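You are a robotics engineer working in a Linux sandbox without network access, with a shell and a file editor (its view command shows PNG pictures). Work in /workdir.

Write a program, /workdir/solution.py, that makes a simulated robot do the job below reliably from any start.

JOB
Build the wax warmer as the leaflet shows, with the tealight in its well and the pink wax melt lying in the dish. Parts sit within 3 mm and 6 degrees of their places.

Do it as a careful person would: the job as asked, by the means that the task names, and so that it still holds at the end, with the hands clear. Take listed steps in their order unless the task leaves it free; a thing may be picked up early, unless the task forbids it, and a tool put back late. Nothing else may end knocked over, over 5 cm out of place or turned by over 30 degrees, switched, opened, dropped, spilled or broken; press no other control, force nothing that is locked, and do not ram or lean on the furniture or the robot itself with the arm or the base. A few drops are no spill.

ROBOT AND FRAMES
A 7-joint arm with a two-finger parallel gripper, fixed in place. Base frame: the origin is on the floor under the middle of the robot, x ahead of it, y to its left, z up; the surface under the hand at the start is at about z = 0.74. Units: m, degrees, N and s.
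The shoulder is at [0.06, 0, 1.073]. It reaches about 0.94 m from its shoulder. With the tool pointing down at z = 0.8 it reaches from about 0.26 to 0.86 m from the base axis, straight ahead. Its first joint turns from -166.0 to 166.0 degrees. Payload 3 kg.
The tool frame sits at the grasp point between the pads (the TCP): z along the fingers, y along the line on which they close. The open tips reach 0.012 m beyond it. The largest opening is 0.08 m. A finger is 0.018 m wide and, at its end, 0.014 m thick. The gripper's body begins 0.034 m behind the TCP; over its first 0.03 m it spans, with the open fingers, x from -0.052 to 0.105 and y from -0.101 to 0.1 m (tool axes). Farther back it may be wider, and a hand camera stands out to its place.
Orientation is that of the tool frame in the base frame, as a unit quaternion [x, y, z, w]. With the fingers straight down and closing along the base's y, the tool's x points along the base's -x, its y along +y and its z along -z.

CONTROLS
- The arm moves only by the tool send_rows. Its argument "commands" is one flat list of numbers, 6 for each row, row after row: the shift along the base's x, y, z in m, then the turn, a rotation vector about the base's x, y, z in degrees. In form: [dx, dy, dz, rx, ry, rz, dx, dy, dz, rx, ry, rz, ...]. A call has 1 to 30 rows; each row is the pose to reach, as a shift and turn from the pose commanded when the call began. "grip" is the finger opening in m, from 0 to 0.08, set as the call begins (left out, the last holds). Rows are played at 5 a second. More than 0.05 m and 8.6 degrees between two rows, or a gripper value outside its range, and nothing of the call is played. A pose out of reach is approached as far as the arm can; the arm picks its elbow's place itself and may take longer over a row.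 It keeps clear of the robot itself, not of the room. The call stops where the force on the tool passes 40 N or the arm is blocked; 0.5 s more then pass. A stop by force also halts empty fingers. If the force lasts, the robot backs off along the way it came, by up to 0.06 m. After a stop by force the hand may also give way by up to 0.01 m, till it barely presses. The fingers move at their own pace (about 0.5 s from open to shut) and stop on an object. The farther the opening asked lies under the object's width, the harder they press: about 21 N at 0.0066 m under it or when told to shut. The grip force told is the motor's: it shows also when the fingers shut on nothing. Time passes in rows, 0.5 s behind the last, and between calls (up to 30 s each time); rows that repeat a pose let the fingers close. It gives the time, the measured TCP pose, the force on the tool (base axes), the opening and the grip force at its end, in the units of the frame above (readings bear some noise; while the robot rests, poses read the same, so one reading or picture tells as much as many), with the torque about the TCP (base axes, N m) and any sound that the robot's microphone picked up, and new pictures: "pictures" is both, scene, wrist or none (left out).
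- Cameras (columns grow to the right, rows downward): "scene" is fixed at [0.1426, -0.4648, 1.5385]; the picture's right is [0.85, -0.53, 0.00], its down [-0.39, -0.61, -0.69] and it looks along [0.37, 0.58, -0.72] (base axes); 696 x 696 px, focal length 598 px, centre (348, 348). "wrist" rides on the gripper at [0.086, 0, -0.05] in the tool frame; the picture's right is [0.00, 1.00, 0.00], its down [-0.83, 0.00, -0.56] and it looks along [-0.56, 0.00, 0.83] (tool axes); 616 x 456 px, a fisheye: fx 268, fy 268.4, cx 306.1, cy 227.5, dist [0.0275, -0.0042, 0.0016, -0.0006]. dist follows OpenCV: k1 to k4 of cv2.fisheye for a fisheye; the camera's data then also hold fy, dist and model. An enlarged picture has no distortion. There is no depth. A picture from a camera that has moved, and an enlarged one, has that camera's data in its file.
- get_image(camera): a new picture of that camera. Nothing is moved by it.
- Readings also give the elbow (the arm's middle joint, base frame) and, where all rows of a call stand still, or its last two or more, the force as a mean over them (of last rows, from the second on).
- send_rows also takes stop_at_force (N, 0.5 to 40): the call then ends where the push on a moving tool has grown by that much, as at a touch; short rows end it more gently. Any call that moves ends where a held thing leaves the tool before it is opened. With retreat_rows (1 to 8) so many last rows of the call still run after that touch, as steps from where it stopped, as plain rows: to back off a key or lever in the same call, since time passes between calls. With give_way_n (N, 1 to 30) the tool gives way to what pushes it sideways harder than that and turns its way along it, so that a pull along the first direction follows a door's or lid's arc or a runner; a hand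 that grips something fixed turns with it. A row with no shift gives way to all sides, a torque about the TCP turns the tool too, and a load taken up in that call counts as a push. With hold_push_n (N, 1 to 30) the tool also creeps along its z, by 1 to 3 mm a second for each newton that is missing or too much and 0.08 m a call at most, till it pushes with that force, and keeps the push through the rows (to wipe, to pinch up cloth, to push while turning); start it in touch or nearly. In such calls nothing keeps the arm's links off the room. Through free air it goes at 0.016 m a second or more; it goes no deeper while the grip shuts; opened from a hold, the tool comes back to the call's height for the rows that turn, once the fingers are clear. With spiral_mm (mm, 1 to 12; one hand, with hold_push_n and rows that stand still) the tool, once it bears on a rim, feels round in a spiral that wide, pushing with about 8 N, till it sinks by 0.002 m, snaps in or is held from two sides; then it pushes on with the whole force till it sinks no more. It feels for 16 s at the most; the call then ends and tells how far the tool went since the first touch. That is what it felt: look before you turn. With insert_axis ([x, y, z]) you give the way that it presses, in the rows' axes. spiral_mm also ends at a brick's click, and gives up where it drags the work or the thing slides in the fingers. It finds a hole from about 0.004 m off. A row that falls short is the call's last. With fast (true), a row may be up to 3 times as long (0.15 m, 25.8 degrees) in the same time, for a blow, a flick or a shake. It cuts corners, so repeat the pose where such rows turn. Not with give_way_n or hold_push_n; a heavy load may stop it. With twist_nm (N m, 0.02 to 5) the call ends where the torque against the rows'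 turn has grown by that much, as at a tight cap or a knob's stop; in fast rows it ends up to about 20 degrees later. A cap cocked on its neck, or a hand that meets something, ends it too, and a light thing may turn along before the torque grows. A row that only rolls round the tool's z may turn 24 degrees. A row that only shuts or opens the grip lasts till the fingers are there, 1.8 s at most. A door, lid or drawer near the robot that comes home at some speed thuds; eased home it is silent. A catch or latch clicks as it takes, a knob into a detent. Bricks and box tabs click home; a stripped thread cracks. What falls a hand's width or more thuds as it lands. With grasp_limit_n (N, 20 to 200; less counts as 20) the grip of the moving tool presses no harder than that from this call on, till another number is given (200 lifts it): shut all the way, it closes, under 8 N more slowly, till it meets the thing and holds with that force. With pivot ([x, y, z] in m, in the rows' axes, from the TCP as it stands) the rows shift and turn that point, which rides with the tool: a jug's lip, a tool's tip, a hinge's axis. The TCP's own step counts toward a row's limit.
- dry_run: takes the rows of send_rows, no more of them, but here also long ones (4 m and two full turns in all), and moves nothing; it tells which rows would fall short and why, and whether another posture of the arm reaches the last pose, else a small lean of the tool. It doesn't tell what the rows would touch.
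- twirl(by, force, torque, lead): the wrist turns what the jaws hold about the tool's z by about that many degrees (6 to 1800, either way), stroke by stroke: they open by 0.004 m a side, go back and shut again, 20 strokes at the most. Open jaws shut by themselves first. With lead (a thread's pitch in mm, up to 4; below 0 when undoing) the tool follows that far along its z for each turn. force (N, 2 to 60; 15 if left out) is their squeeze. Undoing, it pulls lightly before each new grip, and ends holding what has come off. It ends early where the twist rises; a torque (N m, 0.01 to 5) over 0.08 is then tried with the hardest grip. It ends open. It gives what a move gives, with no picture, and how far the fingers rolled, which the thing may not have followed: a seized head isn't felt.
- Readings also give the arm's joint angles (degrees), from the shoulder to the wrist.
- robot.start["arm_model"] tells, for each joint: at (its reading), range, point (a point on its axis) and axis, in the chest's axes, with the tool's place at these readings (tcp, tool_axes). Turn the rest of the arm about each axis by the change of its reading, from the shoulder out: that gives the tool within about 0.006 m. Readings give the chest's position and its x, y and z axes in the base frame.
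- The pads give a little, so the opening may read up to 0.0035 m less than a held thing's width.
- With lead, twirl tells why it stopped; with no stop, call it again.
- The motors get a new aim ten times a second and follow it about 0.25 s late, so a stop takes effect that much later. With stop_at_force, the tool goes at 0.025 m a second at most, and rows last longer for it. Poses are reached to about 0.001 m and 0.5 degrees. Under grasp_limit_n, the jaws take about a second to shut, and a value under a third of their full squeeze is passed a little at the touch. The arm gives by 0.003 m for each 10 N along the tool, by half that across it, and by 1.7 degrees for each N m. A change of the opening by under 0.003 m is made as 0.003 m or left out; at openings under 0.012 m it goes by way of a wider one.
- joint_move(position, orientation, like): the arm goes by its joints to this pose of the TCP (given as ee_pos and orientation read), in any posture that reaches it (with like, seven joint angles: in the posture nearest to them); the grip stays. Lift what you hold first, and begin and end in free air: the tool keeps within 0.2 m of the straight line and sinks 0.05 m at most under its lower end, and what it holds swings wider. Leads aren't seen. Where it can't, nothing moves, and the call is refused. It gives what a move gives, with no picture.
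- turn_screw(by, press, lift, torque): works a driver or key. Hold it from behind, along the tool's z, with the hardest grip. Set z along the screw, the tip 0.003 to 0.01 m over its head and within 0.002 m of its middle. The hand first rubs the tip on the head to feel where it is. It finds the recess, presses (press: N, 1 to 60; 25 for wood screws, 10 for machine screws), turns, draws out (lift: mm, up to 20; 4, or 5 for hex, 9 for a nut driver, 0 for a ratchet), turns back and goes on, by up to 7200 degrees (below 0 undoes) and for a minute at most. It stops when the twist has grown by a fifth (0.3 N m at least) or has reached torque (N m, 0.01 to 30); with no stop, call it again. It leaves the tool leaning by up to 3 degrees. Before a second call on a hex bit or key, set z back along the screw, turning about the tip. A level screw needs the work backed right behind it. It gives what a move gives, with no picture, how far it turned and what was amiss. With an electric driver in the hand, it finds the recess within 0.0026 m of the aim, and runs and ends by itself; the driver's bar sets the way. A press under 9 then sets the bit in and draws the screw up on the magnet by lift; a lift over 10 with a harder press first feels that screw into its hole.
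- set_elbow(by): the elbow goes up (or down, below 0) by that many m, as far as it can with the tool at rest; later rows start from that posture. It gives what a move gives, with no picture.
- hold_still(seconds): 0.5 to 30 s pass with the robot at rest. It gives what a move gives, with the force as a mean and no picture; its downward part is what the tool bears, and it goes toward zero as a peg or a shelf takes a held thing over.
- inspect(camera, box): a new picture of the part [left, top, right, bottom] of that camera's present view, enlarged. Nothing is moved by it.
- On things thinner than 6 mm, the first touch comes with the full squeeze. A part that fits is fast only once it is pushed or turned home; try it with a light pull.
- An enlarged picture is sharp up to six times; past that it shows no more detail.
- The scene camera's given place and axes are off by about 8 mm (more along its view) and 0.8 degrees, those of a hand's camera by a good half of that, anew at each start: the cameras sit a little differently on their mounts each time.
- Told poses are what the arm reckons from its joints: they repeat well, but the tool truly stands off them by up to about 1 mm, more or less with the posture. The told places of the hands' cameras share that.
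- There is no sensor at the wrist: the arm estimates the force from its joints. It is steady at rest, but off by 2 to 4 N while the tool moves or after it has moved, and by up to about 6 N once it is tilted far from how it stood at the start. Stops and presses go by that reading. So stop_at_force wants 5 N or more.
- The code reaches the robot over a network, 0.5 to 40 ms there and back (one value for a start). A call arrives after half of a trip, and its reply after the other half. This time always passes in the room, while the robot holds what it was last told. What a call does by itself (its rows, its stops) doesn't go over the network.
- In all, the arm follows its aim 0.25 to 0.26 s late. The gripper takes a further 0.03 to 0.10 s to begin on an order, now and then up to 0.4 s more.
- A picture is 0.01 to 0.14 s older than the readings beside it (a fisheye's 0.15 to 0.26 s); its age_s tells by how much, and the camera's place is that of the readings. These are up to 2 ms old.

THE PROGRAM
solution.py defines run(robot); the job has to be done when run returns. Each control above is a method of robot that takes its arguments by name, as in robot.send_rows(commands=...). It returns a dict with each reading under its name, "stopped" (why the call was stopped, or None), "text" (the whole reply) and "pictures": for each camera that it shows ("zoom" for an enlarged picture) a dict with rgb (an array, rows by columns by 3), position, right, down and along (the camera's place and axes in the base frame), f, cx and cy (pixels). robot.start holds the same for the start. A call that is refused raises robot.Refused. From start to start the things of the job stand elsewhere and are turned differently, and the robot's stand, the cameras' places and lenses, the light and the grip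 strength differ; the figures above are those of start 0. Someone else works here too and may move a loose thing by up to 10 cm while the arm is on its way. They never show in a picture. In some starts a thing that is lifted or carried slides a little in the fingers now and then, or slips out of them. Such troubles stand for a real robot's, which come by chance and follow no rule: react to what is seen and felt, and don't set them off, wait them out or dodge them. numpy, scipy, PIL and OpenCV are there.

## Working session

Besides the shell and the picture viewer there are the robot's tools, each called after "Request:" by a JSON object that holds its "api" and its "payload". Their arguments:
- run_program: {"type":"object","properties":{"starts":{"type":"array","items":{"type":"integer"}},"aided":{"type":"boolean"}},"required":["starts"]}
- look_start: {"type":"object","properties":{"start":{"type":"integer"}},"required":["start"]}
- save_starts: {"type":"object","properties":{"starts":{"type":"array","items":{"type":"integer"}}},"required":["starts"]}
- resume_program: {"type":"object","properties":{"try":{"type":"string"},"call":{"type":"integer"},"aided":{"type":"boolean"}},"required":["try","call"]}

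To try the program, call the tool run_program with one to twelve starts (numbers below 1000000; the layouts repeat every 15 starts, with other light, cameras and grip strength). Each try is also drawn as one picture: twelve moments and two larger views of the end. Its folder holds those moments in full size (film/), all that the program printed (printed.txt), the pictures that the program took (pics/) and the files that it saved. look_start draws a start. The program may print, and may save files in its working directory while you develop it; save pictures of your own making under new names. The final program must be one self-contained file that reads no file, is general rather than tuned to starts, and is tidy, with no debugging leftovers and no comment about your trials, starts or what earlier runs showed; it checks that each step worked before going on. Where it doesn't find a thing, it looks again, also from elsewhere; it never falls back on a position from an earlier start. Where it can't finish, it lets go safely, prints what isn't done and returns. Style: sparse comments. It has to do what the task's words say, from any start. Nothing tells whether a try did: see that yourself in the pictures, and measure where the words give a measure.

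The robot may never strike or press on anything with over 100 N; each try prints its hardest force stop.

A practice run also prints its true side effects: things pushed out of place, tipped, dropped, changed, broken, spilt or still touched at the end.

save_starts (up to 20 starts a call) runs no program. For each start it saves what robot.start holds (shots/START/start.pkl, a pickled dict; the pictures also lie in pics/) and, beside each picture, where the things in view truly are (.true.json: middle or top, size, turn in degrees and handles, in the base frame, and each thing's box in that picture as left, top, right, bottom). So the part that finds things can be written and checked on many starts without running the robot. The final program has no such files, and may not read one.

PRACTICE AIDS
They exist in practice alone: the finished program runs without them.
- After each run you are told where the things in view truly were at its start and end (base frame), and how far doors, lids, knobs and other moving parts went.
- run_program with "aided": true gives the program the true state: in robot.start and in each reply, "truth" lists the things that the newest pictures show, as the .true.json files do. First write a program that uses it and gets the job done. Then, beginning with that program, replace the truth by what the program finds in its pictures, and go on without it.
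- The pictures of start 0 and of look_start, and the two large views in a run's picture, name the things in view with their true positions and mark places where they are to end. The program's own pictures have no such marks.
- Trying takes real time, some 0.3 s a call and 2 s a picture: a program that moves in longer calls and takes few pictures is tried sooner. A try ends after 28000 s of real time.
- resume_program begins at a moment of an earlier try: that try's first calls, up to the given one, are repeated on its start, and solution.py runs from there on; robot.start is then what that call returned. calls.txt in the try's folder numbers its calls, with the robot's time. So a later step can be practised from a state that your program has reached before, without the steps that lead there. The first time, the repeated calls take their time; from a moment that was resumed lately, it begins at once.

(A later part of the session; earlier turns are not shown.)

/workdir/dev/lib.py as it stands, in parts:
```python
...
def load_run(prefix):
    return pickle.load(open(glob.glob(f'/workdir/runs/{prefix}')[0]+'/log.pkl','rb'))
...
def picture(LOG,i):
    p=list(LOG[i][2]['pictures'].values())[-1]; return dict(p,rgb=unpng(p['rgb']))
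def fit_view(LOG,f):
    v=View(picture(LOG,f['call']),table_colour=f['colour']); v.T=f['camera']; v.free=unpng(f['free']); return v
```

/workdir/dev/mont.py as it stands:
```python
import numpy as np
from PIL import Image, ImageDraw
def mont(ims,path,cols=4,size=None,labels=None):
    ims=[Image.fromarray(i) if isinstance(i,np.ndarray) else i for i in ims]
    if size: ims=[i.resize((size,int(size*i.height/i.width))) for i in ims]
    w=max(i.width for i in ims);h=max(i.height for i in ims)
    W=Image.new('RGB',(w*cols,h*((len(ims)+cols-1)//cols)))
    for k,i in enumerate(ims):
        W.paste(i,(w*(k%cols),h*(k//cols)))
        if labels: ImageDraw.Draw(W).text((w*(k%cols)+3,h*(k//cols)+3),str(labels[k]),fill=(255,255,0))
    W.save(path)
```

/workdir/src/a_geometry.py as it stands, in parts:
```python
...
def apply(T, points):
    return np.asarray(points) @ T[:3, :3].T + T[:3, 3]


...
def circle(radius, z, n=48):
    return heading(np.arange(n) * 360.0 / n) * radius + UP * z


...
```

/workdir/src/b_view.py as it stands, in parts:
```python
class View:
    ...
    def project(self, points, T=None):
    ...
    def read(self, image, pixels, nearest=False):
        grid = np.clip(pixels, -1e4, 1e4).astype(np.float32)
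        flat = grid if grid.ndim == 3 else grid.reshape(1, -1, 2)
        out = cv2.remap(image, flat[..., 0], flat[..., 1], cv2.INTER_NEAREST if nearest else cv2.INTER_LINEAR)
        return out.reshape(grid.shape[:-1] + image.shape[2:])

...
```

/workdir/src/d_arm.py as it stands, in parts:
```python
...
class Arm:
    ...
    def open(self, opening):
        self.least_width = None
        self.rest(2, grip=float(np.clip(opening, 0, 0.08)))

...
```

```bash
cd /workdir && awk '/^pick post1/{f=1} f' runs/022_start26/trace.txt | head -50 | cut -c1-220; cat src/b_view.py
```

```text
pick post1
  #46 t74 rows2 {'grip': 0.027} [468.2 460.6 817.7] F [0.5 1.5 1.1] w25.9 
  #47 t79 rows18  [515.7 550.4 884.7] F [-0.5 -0.3 -0.6] w25.9 
  #48 t80 rows5  [523.4 563.9 888. ] F [-1.4 -0.8 -0.8] w25.9 
    fit50 @49 fit holder zoom q0.95 e0.95 n104 [497.8 601.3 740.1] lean 0.1 yaw 136 d[3.  3.2 0.1] ERR[-2.2  1.2  0.1] tilt0 x5
  #50 t82 rows6  [529.6 569.8 850.7] F [-1.6  0.2  0.8] w25.9 
    fit51 @51 fit holder zoom q1.00 e1.00 n102 [498.1 601.3 740.2] lean 0.2 yaw 136 d[0.3 0.  0.1] ERR[-1.9  1.3  0.2] tilt0
  #52 t83 rows3  [529.6 569.8 850.8] F [-1.3  0.2  0.5] w25.9 
  #53 t86 rows7 {'stop_at_force': 7.0} [530.3 569.6 807.8] F [-0.3 -0.8  1.1] w25.9 
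  #54 t87 rows5 {'grip': 0.0, 'grasp_limit_n': 40} [530.3 569.6 808. ] F [-0.1 -0.4  1.8] w12.0 
  #55 t89 rows8  [529.9 569.8 832.9] F [-0.8  0.  -1.8] w12.0 
line_up post1
  #56 t93 rows14  [507.6 483.3 853.6] F [ 0.5 -0.2  0.5] w12.0 
    fit52 @57 fit foot wide q0.76 e0.90 n141 [467.2 460.6 740. ] lean 0.0 yaw 30 d[-0.9 -0.2 -0.1] ERR[-1.8  0.6  0. ] tilt0 x5
    fit57 @58 measure_load post wide q0.99 e0.99 n105 [509.8 486.  787.4] lean 3.0 yaw 96 inhand d[-3.5  0.1  4.2] r[ 0.2 -3.   0. ] ERR[-0.7  2.4 -4.1] tilt1 TRUE[ 0.1 -1.9  0.1]
  #59 t94 rows4  [507.3 482.6 857.8] F [-0.3  0.6 -0.3] w12.0 
  #60 t96 rows5 {'stop_at_force': 7.0} [507.  482.6 835.7] F [-1.7 -0.1  2. ] w12.0 
  #61 t97 rows2  [507.  482.7 836. ] F [-1.9 -0.2  1.8] w12.0 
    fit58 @62 fit foot wide q0.75 e0.88 n121 [467.4 460.7 740.1] lean 0.0 yaw 30 d[0.2 0.1 0.1] ERR[-1.6  0.7  0.1] tilt0 x5
    fit63 @63 measure_load post wide q1.00 e1.00 n105 [506.9 483.1 769.6] lean 0.2 yaw 96 inhand d[-3.5 -0.   4.5] r[ 0.2 -3.  -0. ] ERR[-0.1  2.  -4.9] tilt3 TRUE[ 0.3 -1.2 -0.5]
    fit64 @64 measure_post_end post zoom q0.99 e0.99 n106 [506.8 483.1 769.6] lean 0.1 yaw 96 d[-0.1  0.   0. ] ERR[-0.2  2.  -4.9] tilt3
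    fit65 @64 measure_post_end foot zoom q0.96 e0.96 n48 [507.4 483.4 762.1] lean 0.0 yaw 0 d[ 0.  -0.1 -0. ] ERR[38.4 23.4 22.1] tilt0
  #65 t98 rows3  [507.3 482.7 832.4] F [-0.6 -0.3  0.2] w12.0 
  #66 t102 rows18 {'stop_at_force': 7.0} [507.1 483.  823.6] F [-0.4 -0.8  2.3] w12.0 
  #67 t104 rows8 {'stop_at_force': 7.0} [507.  483.  823.6] F [-0.9 -0.4  1.2] w12.0 stopped in row 4: force
  #68 t106 rows13 {'stop_at_force': 12} [507.2 483.2 823.6] F [-0.7 -0.4  1.5] w12.0 stopped in row 7: force
TROUBLE Missed the post did not go in
recover post1
  #69 t108 rows9  [507.1 483.  864.2] F [ 0.3 -0.5 -1.9] w12.0 
line_up post1
  #70 t111 rows12  [507.3 482.7 858.8] F [-1.7 -0.1 -0.1] w12.0 
    fit66 @71 fit foot zoom q0.77 e0.90 n141 [467.3 460.7 740.2] lean 0.1 yaw 29 d[-0.1  0.   0.1] ERR[-1.7  0.7  0.2] tilt0 x5
    fit71 @72 measure_load post wide q0.81 e0.89 n88 [506.8 483.8 790.7] lean 0.8 yaw 126 inhand d[-4.4  0.4  6.2] r[-0.  -3.8 -0. ] ERR[-1.   2.2 -5.8] tilt3 TRUE[ 0.5 -1.1  0.3]
  #73 t112 rows3  [507.2 483.1 860.8] F [ 0.6  0.6 -1.4] w12.0 
  #74 t114 rows5 {'stop_at_force': 7.0} [507.5 483.1 838.3] F [-1.3 -1.3  0.7] w12.0 
  #75 t115 rows2  [507.6 482.9 838.6] F [-1.4 -1.2  0.5] w12.0 
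    fit72 @76 fit foot wide q0.72 e0.88 n118 [467.2 460.5 740.3] lean 0.1 yaw 30 d[-0.1 -0.2  0.1] ERR[-1.8  0.5  0.3] tilt0 x5
    fit77 @77 measure_load post wide q0.95 e0.97 n102 [507.2 482.6 770.8] lean 0.5 yaw 126 inhand d[-3.7  0.3  5.9] r[-0.1 -3.2 -0. ] ERR[-0.7  2.  -5.7] tilt4 TRUE[ 0.5 -0.7  0.2]
    fit78 @78 measure_post_end post zoom q0.81 e0.86 n89 [507.  482.6 770.8] lean 0.5 yaw 126 d[-0.2 -0.  -0. ] ERR[-0.9  2.  -5.7] tilt4
    fit79 @78 measure_post_end foot zoom q0.96 e0.96 n49 [507.2 483.2 762.3] lean 0.0 yaw 0 d[-0.  0. -0.] ERR[38.2 23.2 22.3] tilt0
  #79 t116 rows3  [507.7 482.7 834.2] F [-1.5 -0.6 -1.7] w12.0 
  #80 t120 rows18 {'stop_at_force': 7.0} [507.7 482.8 825.2] F [-0.5 -0.5  0. ] w12.0 
  #81 t122 rows8 {'stop_at_force': 7.0} [507.7 483.  823.9] F [-0.2 -0.7  0.7] w12.0 stopped in row 5: force
  #82 t124 rows12 {'stop_at_force': 12} [507.6 483.2 823.9] F [-0.3 -1.3  0.3] w12.0 stopped in row 8: force
TROUBLE Missed the post did not go in
recover post1
  #83 t126 rows9  [507.3 482.9 863. ] F [ 0.  -0.7 -1.3] w12.0 
line_up post1
  #84 t129 rows12  [507.2 483.2 859.4] F [ 0.1 -0.6 -1. ] w12.0 
    fit80 @85 fit foot zoom q0.88 e0.94 n134 [467.1 460.7 740.5] lean 0.2 yaw 30 d[-0.1  0.2  0.2] ERR[-1.9  0.7  0.5] tilt0 x5

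class View:
    """One picture with its camera; colours are taken relative to those of the table."""

    def __init__(self, picture, table_colour=None):
        u, _, vt = np.linalg.svd(np.array([picture['right'], picture['down'], picture['along']], float).T)
        self.T = self.told = pose(picture['position'], u @ vt)
        self.focal = np.array([picture['f'], picture.get('fy', picture['f'])], float)
        self.centre = np.array([picture['cx'], picture['cy']], float) - 0.5
        self.dist = picture.get('dist')
        rgb = cv2.GaussianBlur(np.asarray(picture['rgb'], np.float32), (0, 0), 0.9) + 8
        self.size = np.array(rgb.shape[1::-1])
        self.free = np.ones(rgb.shape[:2], np.uint8)
        if self.dist is not None:
            self._hide_lens_border(rgb)
        log = np.log(rgb)
        light, red, blue = log.mean(2), log[..., 0] - log[..., 1], log[..., 2] - log[..., 1]
        plain = (light > 4.2) & (abs(red - 0.04) < 0.12) & (abs(blue + 0.08) < 0.13)
        if plain.sum() < 100:
            plain = light > 0
        if table_colour is None:
            table_colour = np.median(red[plain]), np.median(blue[plain])
        self.table_colour = table_colour
        level = np.percentile(light[plain], 60)
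        self.light, self.red, self.blue = light - level, red - table_colour[0], blue - table_colour[1]
        self.rgb = (rgb / np.exp(level + np.array([table_colour[0], 0, table_colour[1]]))).astype(np.float32)
        self.maps = {}

    def _hide_lens_border(self, rgb):
        rows, cols = np.indices(rgb.shape[:2])
        radius = np.hypot(cols - self.centre[0], rows - self.centre[1])
        lit = rgb.max(2) > 40
        if lit.any():
            self.free[radius > np.percentile(radius[lit], 99.8) - 5] = 0

    @property
    def eye(self):
        return place_of(self.T)

    def map(self, name):
        if name not in self.maps:
            self.maps[name] = np.asarray(MAPS[name](self), np.float32)
        return self.maps[name]

    def project(self, points, T=None):
        T = self.T if T is None else T
        d = (np.asarray(points) - T[:3, 3]) @ T[:3, :3]
        if self.dist is None:
            return d[..., :2] / np.maximum(d[..., 2:], 1e-3) * self.focal + self.centre
        r = np.hypot(d[..., 0], d[..., 1]) + 1e-12
        t = np.arctan2(r, d[..., 2])
        bent = t * np.polyval([*self.dist[::-1], 1.0], np.minimum(t * t, 2.5))
        return d[..., :2] * (bent / r)[..., None] * self.focal + self.centre

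    def ray(self, pixel):
        m = (np.asarray(pixel, float) - self.centre) / self.focal
        if self.dist is None:
            return self.T[:3, :3] @ unit(np.r_[m, 1.0])
        t = bent = norm(m)
        for _ in range(6):
            t = bent / np.polyval([*self.dist[::-1], 1.0], t * t)
        return self.T[:3, :3] @ np.r_[unit(m) * np.sin(t), np.cos(t)]

    def pixel_size(self, point):
        return float(norm(point - self.eye) / self.focal[0])

    def read(self, image, pixels, nearest=False):
        grid = np.clip(pixels, -1e4, 1e4).astype(np.float32)
        flat = grid if grid.ndim == 3 else grid.reshape(1, -1, 2)
        out = cv2.remap(image, flat[..., 0], flat[..., 1], cv2.INTER_NEAREST if nearest else cv2.INTER_LINEAR)
        return out.reshape(grid.shape[:-1] + image.shape[2:])

    def sample(self, name, points):
        """A map's values at these places, and which of the places are in plain sight."""
        pixels = self.project(points)
        return self.read(self.map(name), pixels), self.read(self.free, pixels, True) > 0

    def without(self, bodies, margin=0.001):
        """The same view with what these convex bodies cover left out."""
        other = copy.copy(self)
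        other.free = self.free.copy()
        for body in bodies:
            body = body[unit(body - self.eye) @ self.T[:3, 2] > 0.1]
            if len(body) > 2:
                hull = cv2.convexHull(np.clip(self.project(body), -8000, 8000).round().astype(np.int32))
                cv2.fillConvexPoly(other.free, hull, 0)
                width = int(2 * margin / self.pixel_size(body.mean(0))) + 1
                cv2.polylines(other.free, [hull], True, 0, min(width, 200))
        return other

    def without_hand(self, tool, opening, margin):
        palm = [box((0.0, 0.032), (y, y + 0.02), (-0.05, -0.036)) for y in np.arange(-0.104, 0.1, 0.02)]
        return self.without([apply(tool, b) for b in finger_blocks(opening, 0.01) + palm], margin)


MAPS = {
    'light': lambda v: v.light,
    'yellowness': lambda v: -v.blue,
    'colour': lambda v: v.rgb,
    'shade': lambda v: np.log(v.rgb) * 0.6,
    'cream edge': lambda v: -2.5 * v.blue,
    'dim': lambda v: -v.rgb.mean(2),
    'low red': lambda v: -v.rgb[..., 0],
    'teal edge': lambda v: v.rgb[..., 1:].mean(2) - v.rgb[..., 0],
    'pink edge': lambda v: v.rgb[..., 0] - v.rgb[..., 1],
    'gold edge': lambda v: v.rgb[..., 0] - v.rgb[..., 2],
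    'teal': lambda v: ramp(-v.red, 0.2, 0.4),
    'pink': lambda v: ramp(v.red, 0.15, 0.3) * ramp(v.blue, 0.03, 0.11),
    'wood': lambda v: ramp(-v.blue, 0.12, 0.26) * ramp(v.red, 0.03, 0.12) * ramp(-v.blue - v.red, -0.03, 0.05),
    'brass': lambda v: ramp(-v.blue, 0.36, 0.55) * ramp(-v.blue - v.red, 0.15, 0.3),
    'plain': lambda v: 1 - ramp(np.hypot(v.red, v.blue), 0.1, 0.2),
    'black': lambda v: ramp(-v.light, 0.65, 0.9) * (1 - ramp(np.hypot(v.red, v.blue), 0.2, 0.35)),
}


# An edge is (points, tangents, outward directions, map): the map is high on the inner side.

def subset(edge, chosen):
    return tuple(part[chosen] for part in edge[:3]) + edge[3:]


def rim(radius, z, name, n=60, centre=(0, 0, 0), inward=False, keep=None):
    out = circle(1.0, 0, n)
    edge = out * radius + UP * z + centre, np.cross(UP, out), -out if inward else out, name
    return edge if keep is None else subset(edge, keep(edge[0], edge[2]))


def wall_hidden(eye):
    return lambda points, out: np.sum((eye - points) * out, 1) < 0


def wall_seen(eye):
    return lambda points, out: np.sum((eye - points) * out, 1) > 0


def outline(body, eye, name, spacing=0.002):
    """The contour of a convex body as seen from the eye."""
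    ahead = unit(body.mean(0) - eye)
    side = unit(np.cross(ahead, np.eye(3)[np.argmin(abs(ahead))]))
    rays = body - eye
    flat = rays @ np.c_[side, np.cross(ahead, side)] / np.maximum(rays @ ahead, 1e-3)[:, None]
    corners = body[cv2.convexHull((flat * 1000).astype(np.float32), returnPoints=False).ravel()]
    steps = np.roll(corners, -1, 0) - corners
    ends = np.cumsum(norm(steps, axis=1))
    along = np.arange(spacing / 2, ends[-1], spacing)
    i = np.searchsorted(ends, along)
    tangents = unit(steps[i])
    points = corners[i] + steps[i] - tangents * (ends[i] - along)[:, None]
    out = unit(np.cross(tangents, points - eye))
    return points, tangents, out * np.sign(np.sum(out * (points - body.mean(0)), 1))[:, None], name


def foot_edges(eye, well=True, filled=()):
    edges = [rim(FOOT_R, FOOT_H, 'dim', 120, keep=wall_hidden(eye))] + [rim(WELL_R, FOOT_H, 'colour', 48)] * well
    for i, hole in enumerate(hole_places(FOOT_H)):
        if i in filled:
            points, *rest = outline(solid([(POST_R, 0), (POST_R, POST_SHOULDER - HOLE_DEPTH)]) + hole, eye, 'gold edge', 0.0025)
            edges.append(subset((points, *rest), points[:, 2] < FOOT_H + POST_SHOULDER - HOLE_DEPTH - 0.001))
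        else:
            edges.append(rim(HOLE_R, 0, 'dim', 24, hole))
    return edges


def ring_edges(eye, holes=True, bore=True):
    edges = [outline(solid(PROFILES['ring'], 120), eye, 'low red', 0.003)]
    if bore:
        edges += [rim(RING_BORE, RING_H, 'low red', inward=True, keep=wall_hidden(eye)),
                  rim(RING_BORE, 0, 'low red', inward=True, keep=wall_seen(eye))]
    return edges + [rim(RING_HOLE_R, 0, 'shade', 20, c) for c in hole_places(RING_H)] * holes


def post_edges(eye, buried=0.0):
    edge = outline(solid([(POST_R, buried)] + PROFILES['post'][1:]), eye, 'gold edge', 0.001)
    z = edge[0][:, 2]
    base = z < buried + 1e-5
    return [subset(edge, chosen) for chosen in (~base & (z < POST_SHOULDER), base, z > POST_SHOULDER + 0.0047)]


def shaft_edges(eye):
    return post_edges(eye)[:2]


def tealight_edges(eye, wall=True):
    return [rim(WAX_R, TEALIGHT_H, 'cream edge', 72)] + [rim(TEALIGHT_R, 0, 'shade', 60, keep=wall_seen(eye))] * wall


def dish_edges(eye):
    return [outline(solid(PROFILES['dish'][1:], 96), eye, 'teal edge'), rim(DISH_BORE, DISH_H, 'light', inward=True)]


def melt_edges(eye):
    mean_radius = MELT_R - 0.0007
    return [rim(mean_radius, MELT_H, 'pink edge', 90), rim(mean_radius, 0, 'pink edge', 90, keep=wall_seen(eye))]


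def tipped_edges(name, colour):
    """The model of a round part that lies on its side or upside down."""
    profile = PROFILES[name]

    def edges(eye):
        ends = [end for end, way in ((profile[0], -1), (profile[-1], 1)) if way * unit(eye - UP * end[1])[2] > 0.3]
        return [outline(solid(profile), eye, colour, 0.0015)] + [rim(*end, 'shade', keep=wall_seen(eye)) for end in ends]
    return edges


def holder_edges(eye):
    x, y, z = HOLDER_SIZE
    return [outline(box((-x / 2, x / 2), (-y / 2, y / 2), (0, z)), eye, 'gold edge', 0.003)]


def trace(view, edges, T, reach):
    """Looks across each edge for its image: model points, pixels, pixel normals, whether found, which edge."""
    pixel = view.pixel_size(place_of(T))
    step = max(0.5, 0.00012 / pixel)
    half = 3 + max(5, round(reach / pixel / step))
    offsets = np.arange(-half, half + 1) * step
    out = [(np.zeros((0, 3)), np.zeros((0, 2)), np.zeros((0, 2)), np.zeros(0, bool), np.zeros(0, int))]
    for number, (local, tangents, outward, name) in enumerate(edges):
        pixels = view.project(apply(T, local))
        clear = np.all((pixels > 3) & (pixels < view.size - 4), axis=1)
        if clear.any():
            clear &= view.read(view.free, pixels, True) > 0
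        if not clear.any():
            continue
        local, pixels = local[clear], pixels[clear]
        along = unit(view.project(apply(T, local + 1e-4 * tangents[clear])) - pixels)
        across = np.c_[along[:, 1], -along[:, 0]]
        away = view.project(apply(T, local + 1e-4 * outward[clear])) - pixels
        across *= np.where(np.sum(across * away, 1) < 0, -1, 1)[:, None]
        grid = pixels[:, None] + offsets[None, :, None] * across[:, None]
        profile = sum(view.read(view.map(name), grid + 1.3 * k * step * along[:, None]) for k in range(-2, 3)) / 5
        slope = profile[:, :-2] - profile[:, 2:]
        if slope.ndim == 3:
            slope = norm(slope, axis=2) / np.sqrt(3)
        usable = (view.read(view.free, grid, True) > 0) & np.all((grid > 1) & (grid < view.size - 2), axis=2)
        before, here, after = slope[:, :-2], slope[:, 1:-1], slope[:, 2:]
        peaks = (here >= before) & (here >= after) & usable[:, :-4] & usable[:, 4:]
        merit = np.where(peaks, here, 0) * (1 - 0.5 * (offsets[2:-2] / offsets[-1]) ** 2)
        pick = np.arange(len(local)), merit.argmax(1)
        bend = np.minimum(before[pick] - 2 * here[pick] + after[pick], -1e-9)
        offset = offsets[2:-2][pick[1]] + step / 2 * np.clip((before[pick] - after[pick]) / bend, -1, 1)
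        found = peaks[pick] & (here[pick] > 0.009)
        out.append((local, pixels + offset[:, None] * across, across, found, np.full(len(local), number)))
    return tuple(np.concatenate(part) for part in zip(*out))


class Fit:
    """Fits a model's edges to a view. spread: how far the pose may stray along and about the frame's axes."""

    def __init__(self, view, model, guess, spread, reach=0.004, frame=None, tolerance=0.0005):
        frame = guess if frame is None else frame
        inner = inv(frame) @ guess
        spread = np.asarray(spread, float)
        steps = np.diag([1e-5] * 3 + [1e-2] * 3)
        pixel = view.pixel_size(place_of(guess))
        tolerance = max(tolerance, pixel)
        x = np.zeros(6)
        self.view, self.T, self.quality, self.evenness, self.count = view, guess, 0.0, 0.0, 0
        for width in np.geomspace(max(reach, 2 * tolerance), 2 * tolerance, 6):
            local, pixels, normals, found, edge = trace(view, model(apply(inv(self.T), view.eye)), self.T, width)
            if found.sum() < 12:
                return
            self.points, self.pixels, self.normals = local[found], pixels[found], normals[found]
            noise = 0.0002 * np.sqrt(found.sum() / 25)
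            for _ in range(4):
                error = self.misfit(frame @ nudge(x) @ inner) * pixel
                slopes = np.array([(self.misfit(frame @ nudge(x + s) @ inner) * pixel - error) / s.sum()
                                   for s in steps]).T * spread
                weights = 1 / (1 + (error / (width / 3.5)) ** 2) / noise ** 2
                x = x - spread * np.linalg.solve(slopes.T @ (slopes * weights[:, None]) + np.eye(6),
                                                 slopes.T @ (weights * error) + x / spread)
            self.T = frame @ nudge(x) @ inner
        self.inliers = abs(self.misfit(self.T)) * pixel < tolerance
        self.count = int(self.inliers.sum())
        self.quality = self.count / len(found)
        totals = np.bincount(edge)
        matched = np.bincount(edge[found], self.inliers, len(totals))
        self.evenness = float(np.mean((matched / np.maximum(totals, 1))[totals >= min(5, totals.max())]))

    def misfit(self, T, camera=None):
        return np.sum((self.view.project(apply(T, self.points), camera) - self.pixels) * self.normals, 1)

    def good(self, quality=0.55, count=25):
        return self.quality >= quality and self.count >= count


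def best_fit(fit, guess, apart=0.004):
    """Fits from the guess and, unless that matches closely, from places around it."""
    first = fit(guess)
    if first.good(0.93):
        return first
    others = [fit(first.T @ pose(heading(angle) * apart)) for angle in (0, 90, 180, 270)]
    best = max(others, key=lambda f: f.count)
    return best if best.count > first.count + 3 else first


def joint_fit(views, model, guess, middle, tolerance):
    """The whole pose of a round part from several views, with the share of its edges that they confirm."""
    spread = np.array([0.01, 0.01, 0.01, 15, 15, 15])
    T = guess
    for reach in (0.008, 0.004, 0.002):
        frame = T @ shift(z=middle)
        fits = [Fit(view, model, T, spread * [1, 1, 1, 1, 1, 0.001] * reach / 0.008, reach, frame, tolerance) for view in views]
        if not all(fit.count for fit in fits):
            return 0.0, guess

        def moved(u):
            return frame @ nudge(np.r_[u, 0] * spread) @ shift(z=-middle)

        def errors(u):
            return np.concatenate([u] + [fit.misfit(moved(u))[fit.inliers] / 2 for fit in fits])
        T = moved(least_squares(errors, np.zeros(5), loss='soft_l1').x)
    still = [0.0003] * 3 + [0.2] * 3
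    return float(np.mean([Fit(view, model, T, still, 0.001, tolerance=tolerance).evenness for view in views])), T
```

```bash
cd /workdir && cat dev/lib.py dev/show.py; ls runs | tr '\n' ' '; grep -h "measure_load post" runs/01[5-9]*/trace.txt runs/02[01]*/trace.txt | wc -l; grep -E "measure_load post|TROUBLE" runs/021_start26/trace.txt | cut -c1-200 | head -20
```

```text
import glob,sys,pickle,json,time,os
sys.path.insert(0,'/workdir/dev')
from mont import mont
for f in sorted(glob.glob('/workdir/src/*.py')): exec(compile(open(f).read(),f,'exec'))
np.set_printoptions(precision=4,suppress=True,linewidth=170)
def img(v): return np.clip(v.rgb*170,0,255).astype(np.uint8)
def overlay(v,model,T,fit=None):
    im=img(v); im[v.free==0]=(im[v.free==0]*.6+[0,0,70]).astype(np.uint8)
    for P,_,_,_ in model(apply(inv(T),v.eye)):
        for q in np.clip(v.project(apply(T,P)),-999,2000): cv2.circle(im,tuple(int(a*16) for a in q),14,(255,0,0),-1,cv2.LINE_AA,4)
    if fit is not None and fit.count:
        for q in fit.pixels[~fit.inliers]: cv2.circle(im,tuple(int(a*16) for a in q),18,(0,255,0),-1,cv2.LINE_AA,4)
    return im
NAMES={'warmer foot':'foot','tealight':'tealight','dish ring':'ring','wax dish':'dish','wax melt':'melt','post holder':'holder','brass post':'post'}
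def layout(s):
    T={}
    for c in('scene','wrist'):
        for t in json.load(open(f'/workdir/shots/{s%15}/pics/000_{c}.true.json'))['things']:
            if t['name'] in NAMES and (c=='scene' or t['name']!='brass post'): T.setdefault(NAMES[t['name']],[]).append(t)
    T['holder']=[T['post'][1]]
    return T

class FakeRobot:
    Refused=KeyError
    def __init__(s,n): s.start=pickle.load(open(f'/workdir/shots/{n}/start.pkl','rb'))
def builder(n):
    b=Builder(FakeRobot(n)); L=layout(n)
    for k in('foot','tealight','ring','dish','melt'):
        t=L[k][0]; b.note(k,upright(t['centre'][:2]+[t['foot_top_z'][0]],t['yaw']+90))
    t=L['holder'][0]; b.note('holder',upright(t['centre'][:2]+[TABLE],t['yaw']))
    b.world.leaflet=find_leaflet(View(b.arm.robot.start['pictures']['scene']))[1]
    return b
def load_run(prefix):
    return pickle.load(open(glob.glob(f'/workdir/runs/{prefix}')[0]+'/log.pkl','rb'))
def unpng(b): return cv2.imdecode(np.frombuffer(b,np.uint8),cv2.IMREAD_UNCHANGED)
def picture(LOG,i):
    p=list(LOG[i][2]['pictures'].values())[-1]; return dict(p,rgb=unpng(p['rgb']))
def fit_view(LOG,f):
    v=View(picture(LOG,f['call']),table_colour=f['colour']); v.T=f['camera']; v.free=unpng(f['free']); return v
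# show.py RUN fitnumbers... | cN (picture of call N)
exec(open('/workdir/dev/lib.py').read())
ims=[];labels=[]
for a in sys.argv[1:]:
    if 'start' in a: LOG,F=load_run(a); continue
    if a[0]=='c': ims.append(picture(LOG,int(a[1:]))['rgb']); labels.append(a); continue
    f=F[int(a)]; v=fit_view(LOG,f); im=picture(LOG,f['call'])['rgb'].copy(); im[v.free==0]=(im[v.free==0]*.75+[0,0,50]).astype(np.uint8)
    for q in np.clip(v.project(apply(f['T'],f['points'])),-999,2000): cv2.circle(im,tuple(int(a*16) for a in q),16,(255,0,0),-1,cv2.LINE_AA,4)
    for q in f['bad']: cv2.circle(im,tuple(int(a*16) for a in q),20,(0,255,0),-1,cv2.LINE_AA,4)
    ims.append(im); labels.append('%s q%.2f'%(a,f['q']))
c=min(len(ims),3 if len(ims)<=6 else 4); mont(ims,'/workdir/a.png',c,min(600,1500//c),labels)
002_start7 003_start7 004_start7 007_start7 009_start0 009_start1 009_start2 009_start3 009_start4 009_start5 010_start10 010_start11 010_start12 010_start13 010_start14 010_start6 010_start8 010_start9 011_start0 011_start1 011_start12 011_start14 011_start6 011_start9 012_start1 013_start1 014_start1 014_start14 014_start15 014_start16 014_start17 014_start18 014_start19 014_start20 015_start0 016_start18 016_start21 016_start22 016_start23 017_start23 018_start24 018_start25 018_start26 018_start27 019_start24 019_start25 019_start27 020_start27 020_start28 020_start29 020_start30 021_start26 021_start31 021_start32 021_start33 021_start34 021_start35 022_start26 022_start31 022_start32 022_start33 022_start34 84
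    fit54 @58 measure_load post wide q0.98 e0.94 n101 [508.7 484.3 791.5] lean 0.4 yaw 96 inhand d[-1.4 -0.2  0.2] r[ 0.2 -0.6 -0. ] ERR[-0.6  1.2  0. ] tilt0 TRUE[-0.5 -1.2  0.3]
    fit60 @63 measure_load post wide q0.97 e0.83 n100 [508.2 483.6 769.5] lean 0.4 yaw 96 inhand d[-1.4  0.2  0.3] r[ 0.1 -0.6 -0.1] ERR[-1.   1.4  0. ] tilt0 TRUE[-0.5 -1.4  0.4] x4
    fit79 @83 measure_load post wide q1.00 e1.00 n104 [428.  484.8 791.5] lean 0.2 yaw 86 inhand d[-0.7  0.3  0.2] r[ 0.1  0.  -0.1] ERR[ 0.1  1.7 -1. ] tilt0 TRUE[ 0.4 -0.9 -0.8]
    fit81 @88 measure_load post wide q1.00 e1.00 n103 [428.1 484.4 769.9] lean 0.2 yaw 86 inhand d[-0.7  0.3  0.1] r[-0.1  0.  -0.1] ERR[-0.8  1.3 -0.6] tilt0 TRUE[-0.5 -1.2 -0.5]
    fit97 @108 measure_load post wide q0.94 e0.80 n103 [466.3 417.5 789.8] lean 2.2 yaw 176 inhand d[-3.   0.8  1.7] r[-0.4 -2.1 -0.3] ERR[-0.6  1.9 -2.8] tilt0 TRUE[ 0.3 -0.5 -1. ] x4
    fit106 @113 measure_load post wide q0.95 e0.85 n101 [467.4 412.9 771.6] lean 1.5 yaw 176 inhand d[-1.6  0.5  0. ] r[-0.6 -0.7 -0.4] ERR[-0.5  1.  -0.9] tilt2 TRUE[-0.2 -0.6 -0.9] x4
TROUBLE Missed the post did not go in
    fit117 @121 measure_load post wide q0.96 e0.86 n101 [467.1 414.3 791.9] lean 0.7 yaw 176 inhand d[-0.2  0.1  1.1] r[ 0.1  0.7 -0.3] ERR[-1.   1.9 -0.6] tilt2 TRUE[ 0.9 -1.1  0.5] x4
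    fit127 @126 measure_load post wide q0.97 e0.89 n145 [469.  426.  750.8] lean 12.3 yaw 175 inhand d[ 2.2  0.1 -3.2] r[-0.1  1.7  0.1] ERR[ -0.7   3.2 -19.6] tilt2 TRUE[  4.   -1.2 -23.1] x4
    fit137 @130 measure_load post wide q0.95 e0.85 n123 [466.9 415.3 791.2] lean 0.3 yaw 176 inhand d[-0.3 -0.1  0.8] r[ 0.1 -0.1  0. ] ERR[ -1.    2.  -11.3] tilt7 TRUE[  1.6  -1.4 -10.5] x4
    fit146 @135 measure_load post wide q0.97 e0.92 n125 [467.1 414.8 769.6] lean 0.1 yaw 176 inhand d[-0.  -0.3  0.6] r[0.2 0.1 0. ] ERR[ -0.9   1.7 -10.9] tilt7 TRUE[  1.4  -1.3 -10.3]
TROUBLE Trouble the post does not sit right
TROUBLE Hemmed the post cannot be reached
TROUBLE Trouble the post cannot be pushed clear
TROUBLE Hemmed the post cannot be reached
TROUBLE Trouble the post cannot be pushed clear
TROUBLE Hemmed the post cannot be reached
TROUBLE Trouble the post cannot be pushed clear
TROUBLE Hemmed the post cannot be reached
TROUBLE Trouble the post cannot be pushed clear
```

```bash
cd /workdir && cat > /tmp/v1.py <<'E'
exec(open('/workdir/dev/lib.py').read())
ims=[];labels=[]
for run,fi in (('021_start26',54),('021_start26',97),('021_start26',127),('021_start26',137),('022_start31',None),('022_start33',None)):
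    LOG,F=load_run(run)
    if fi is None: fi=[i for i,f in enumerate(F) if f['who'] in('measure_load',) and f['name']=='post'][0]
    f=F[fi]; v=fit_view(LOG,f); im=picture(LOG,f['call'])['rgb'].copy()
    k=4; x0,y0,x1,y1=246,190,366,440
    im=cv2.resize(im[y0:y1,x0:x1],None,fx=k,fy=k,interpolation=cv2.INTER_CUBIC)
    for q in v.project(apply(f['T'],f['points'])): cv2.circle(im,tuple(int(a) for a in (q-[x0,y0]+.5)*k),1,(255,0,0),-1)
    ims.append(im)
cv2.imwrite('/workdir/a.png',cv2.resize(np.hstack(ims),None,fx=.6,fy=.6,interpolation=cv2.INTER_AREA)[...,::-1])
E
python3 /tmp/v1.py
```

```text
(no output)
```

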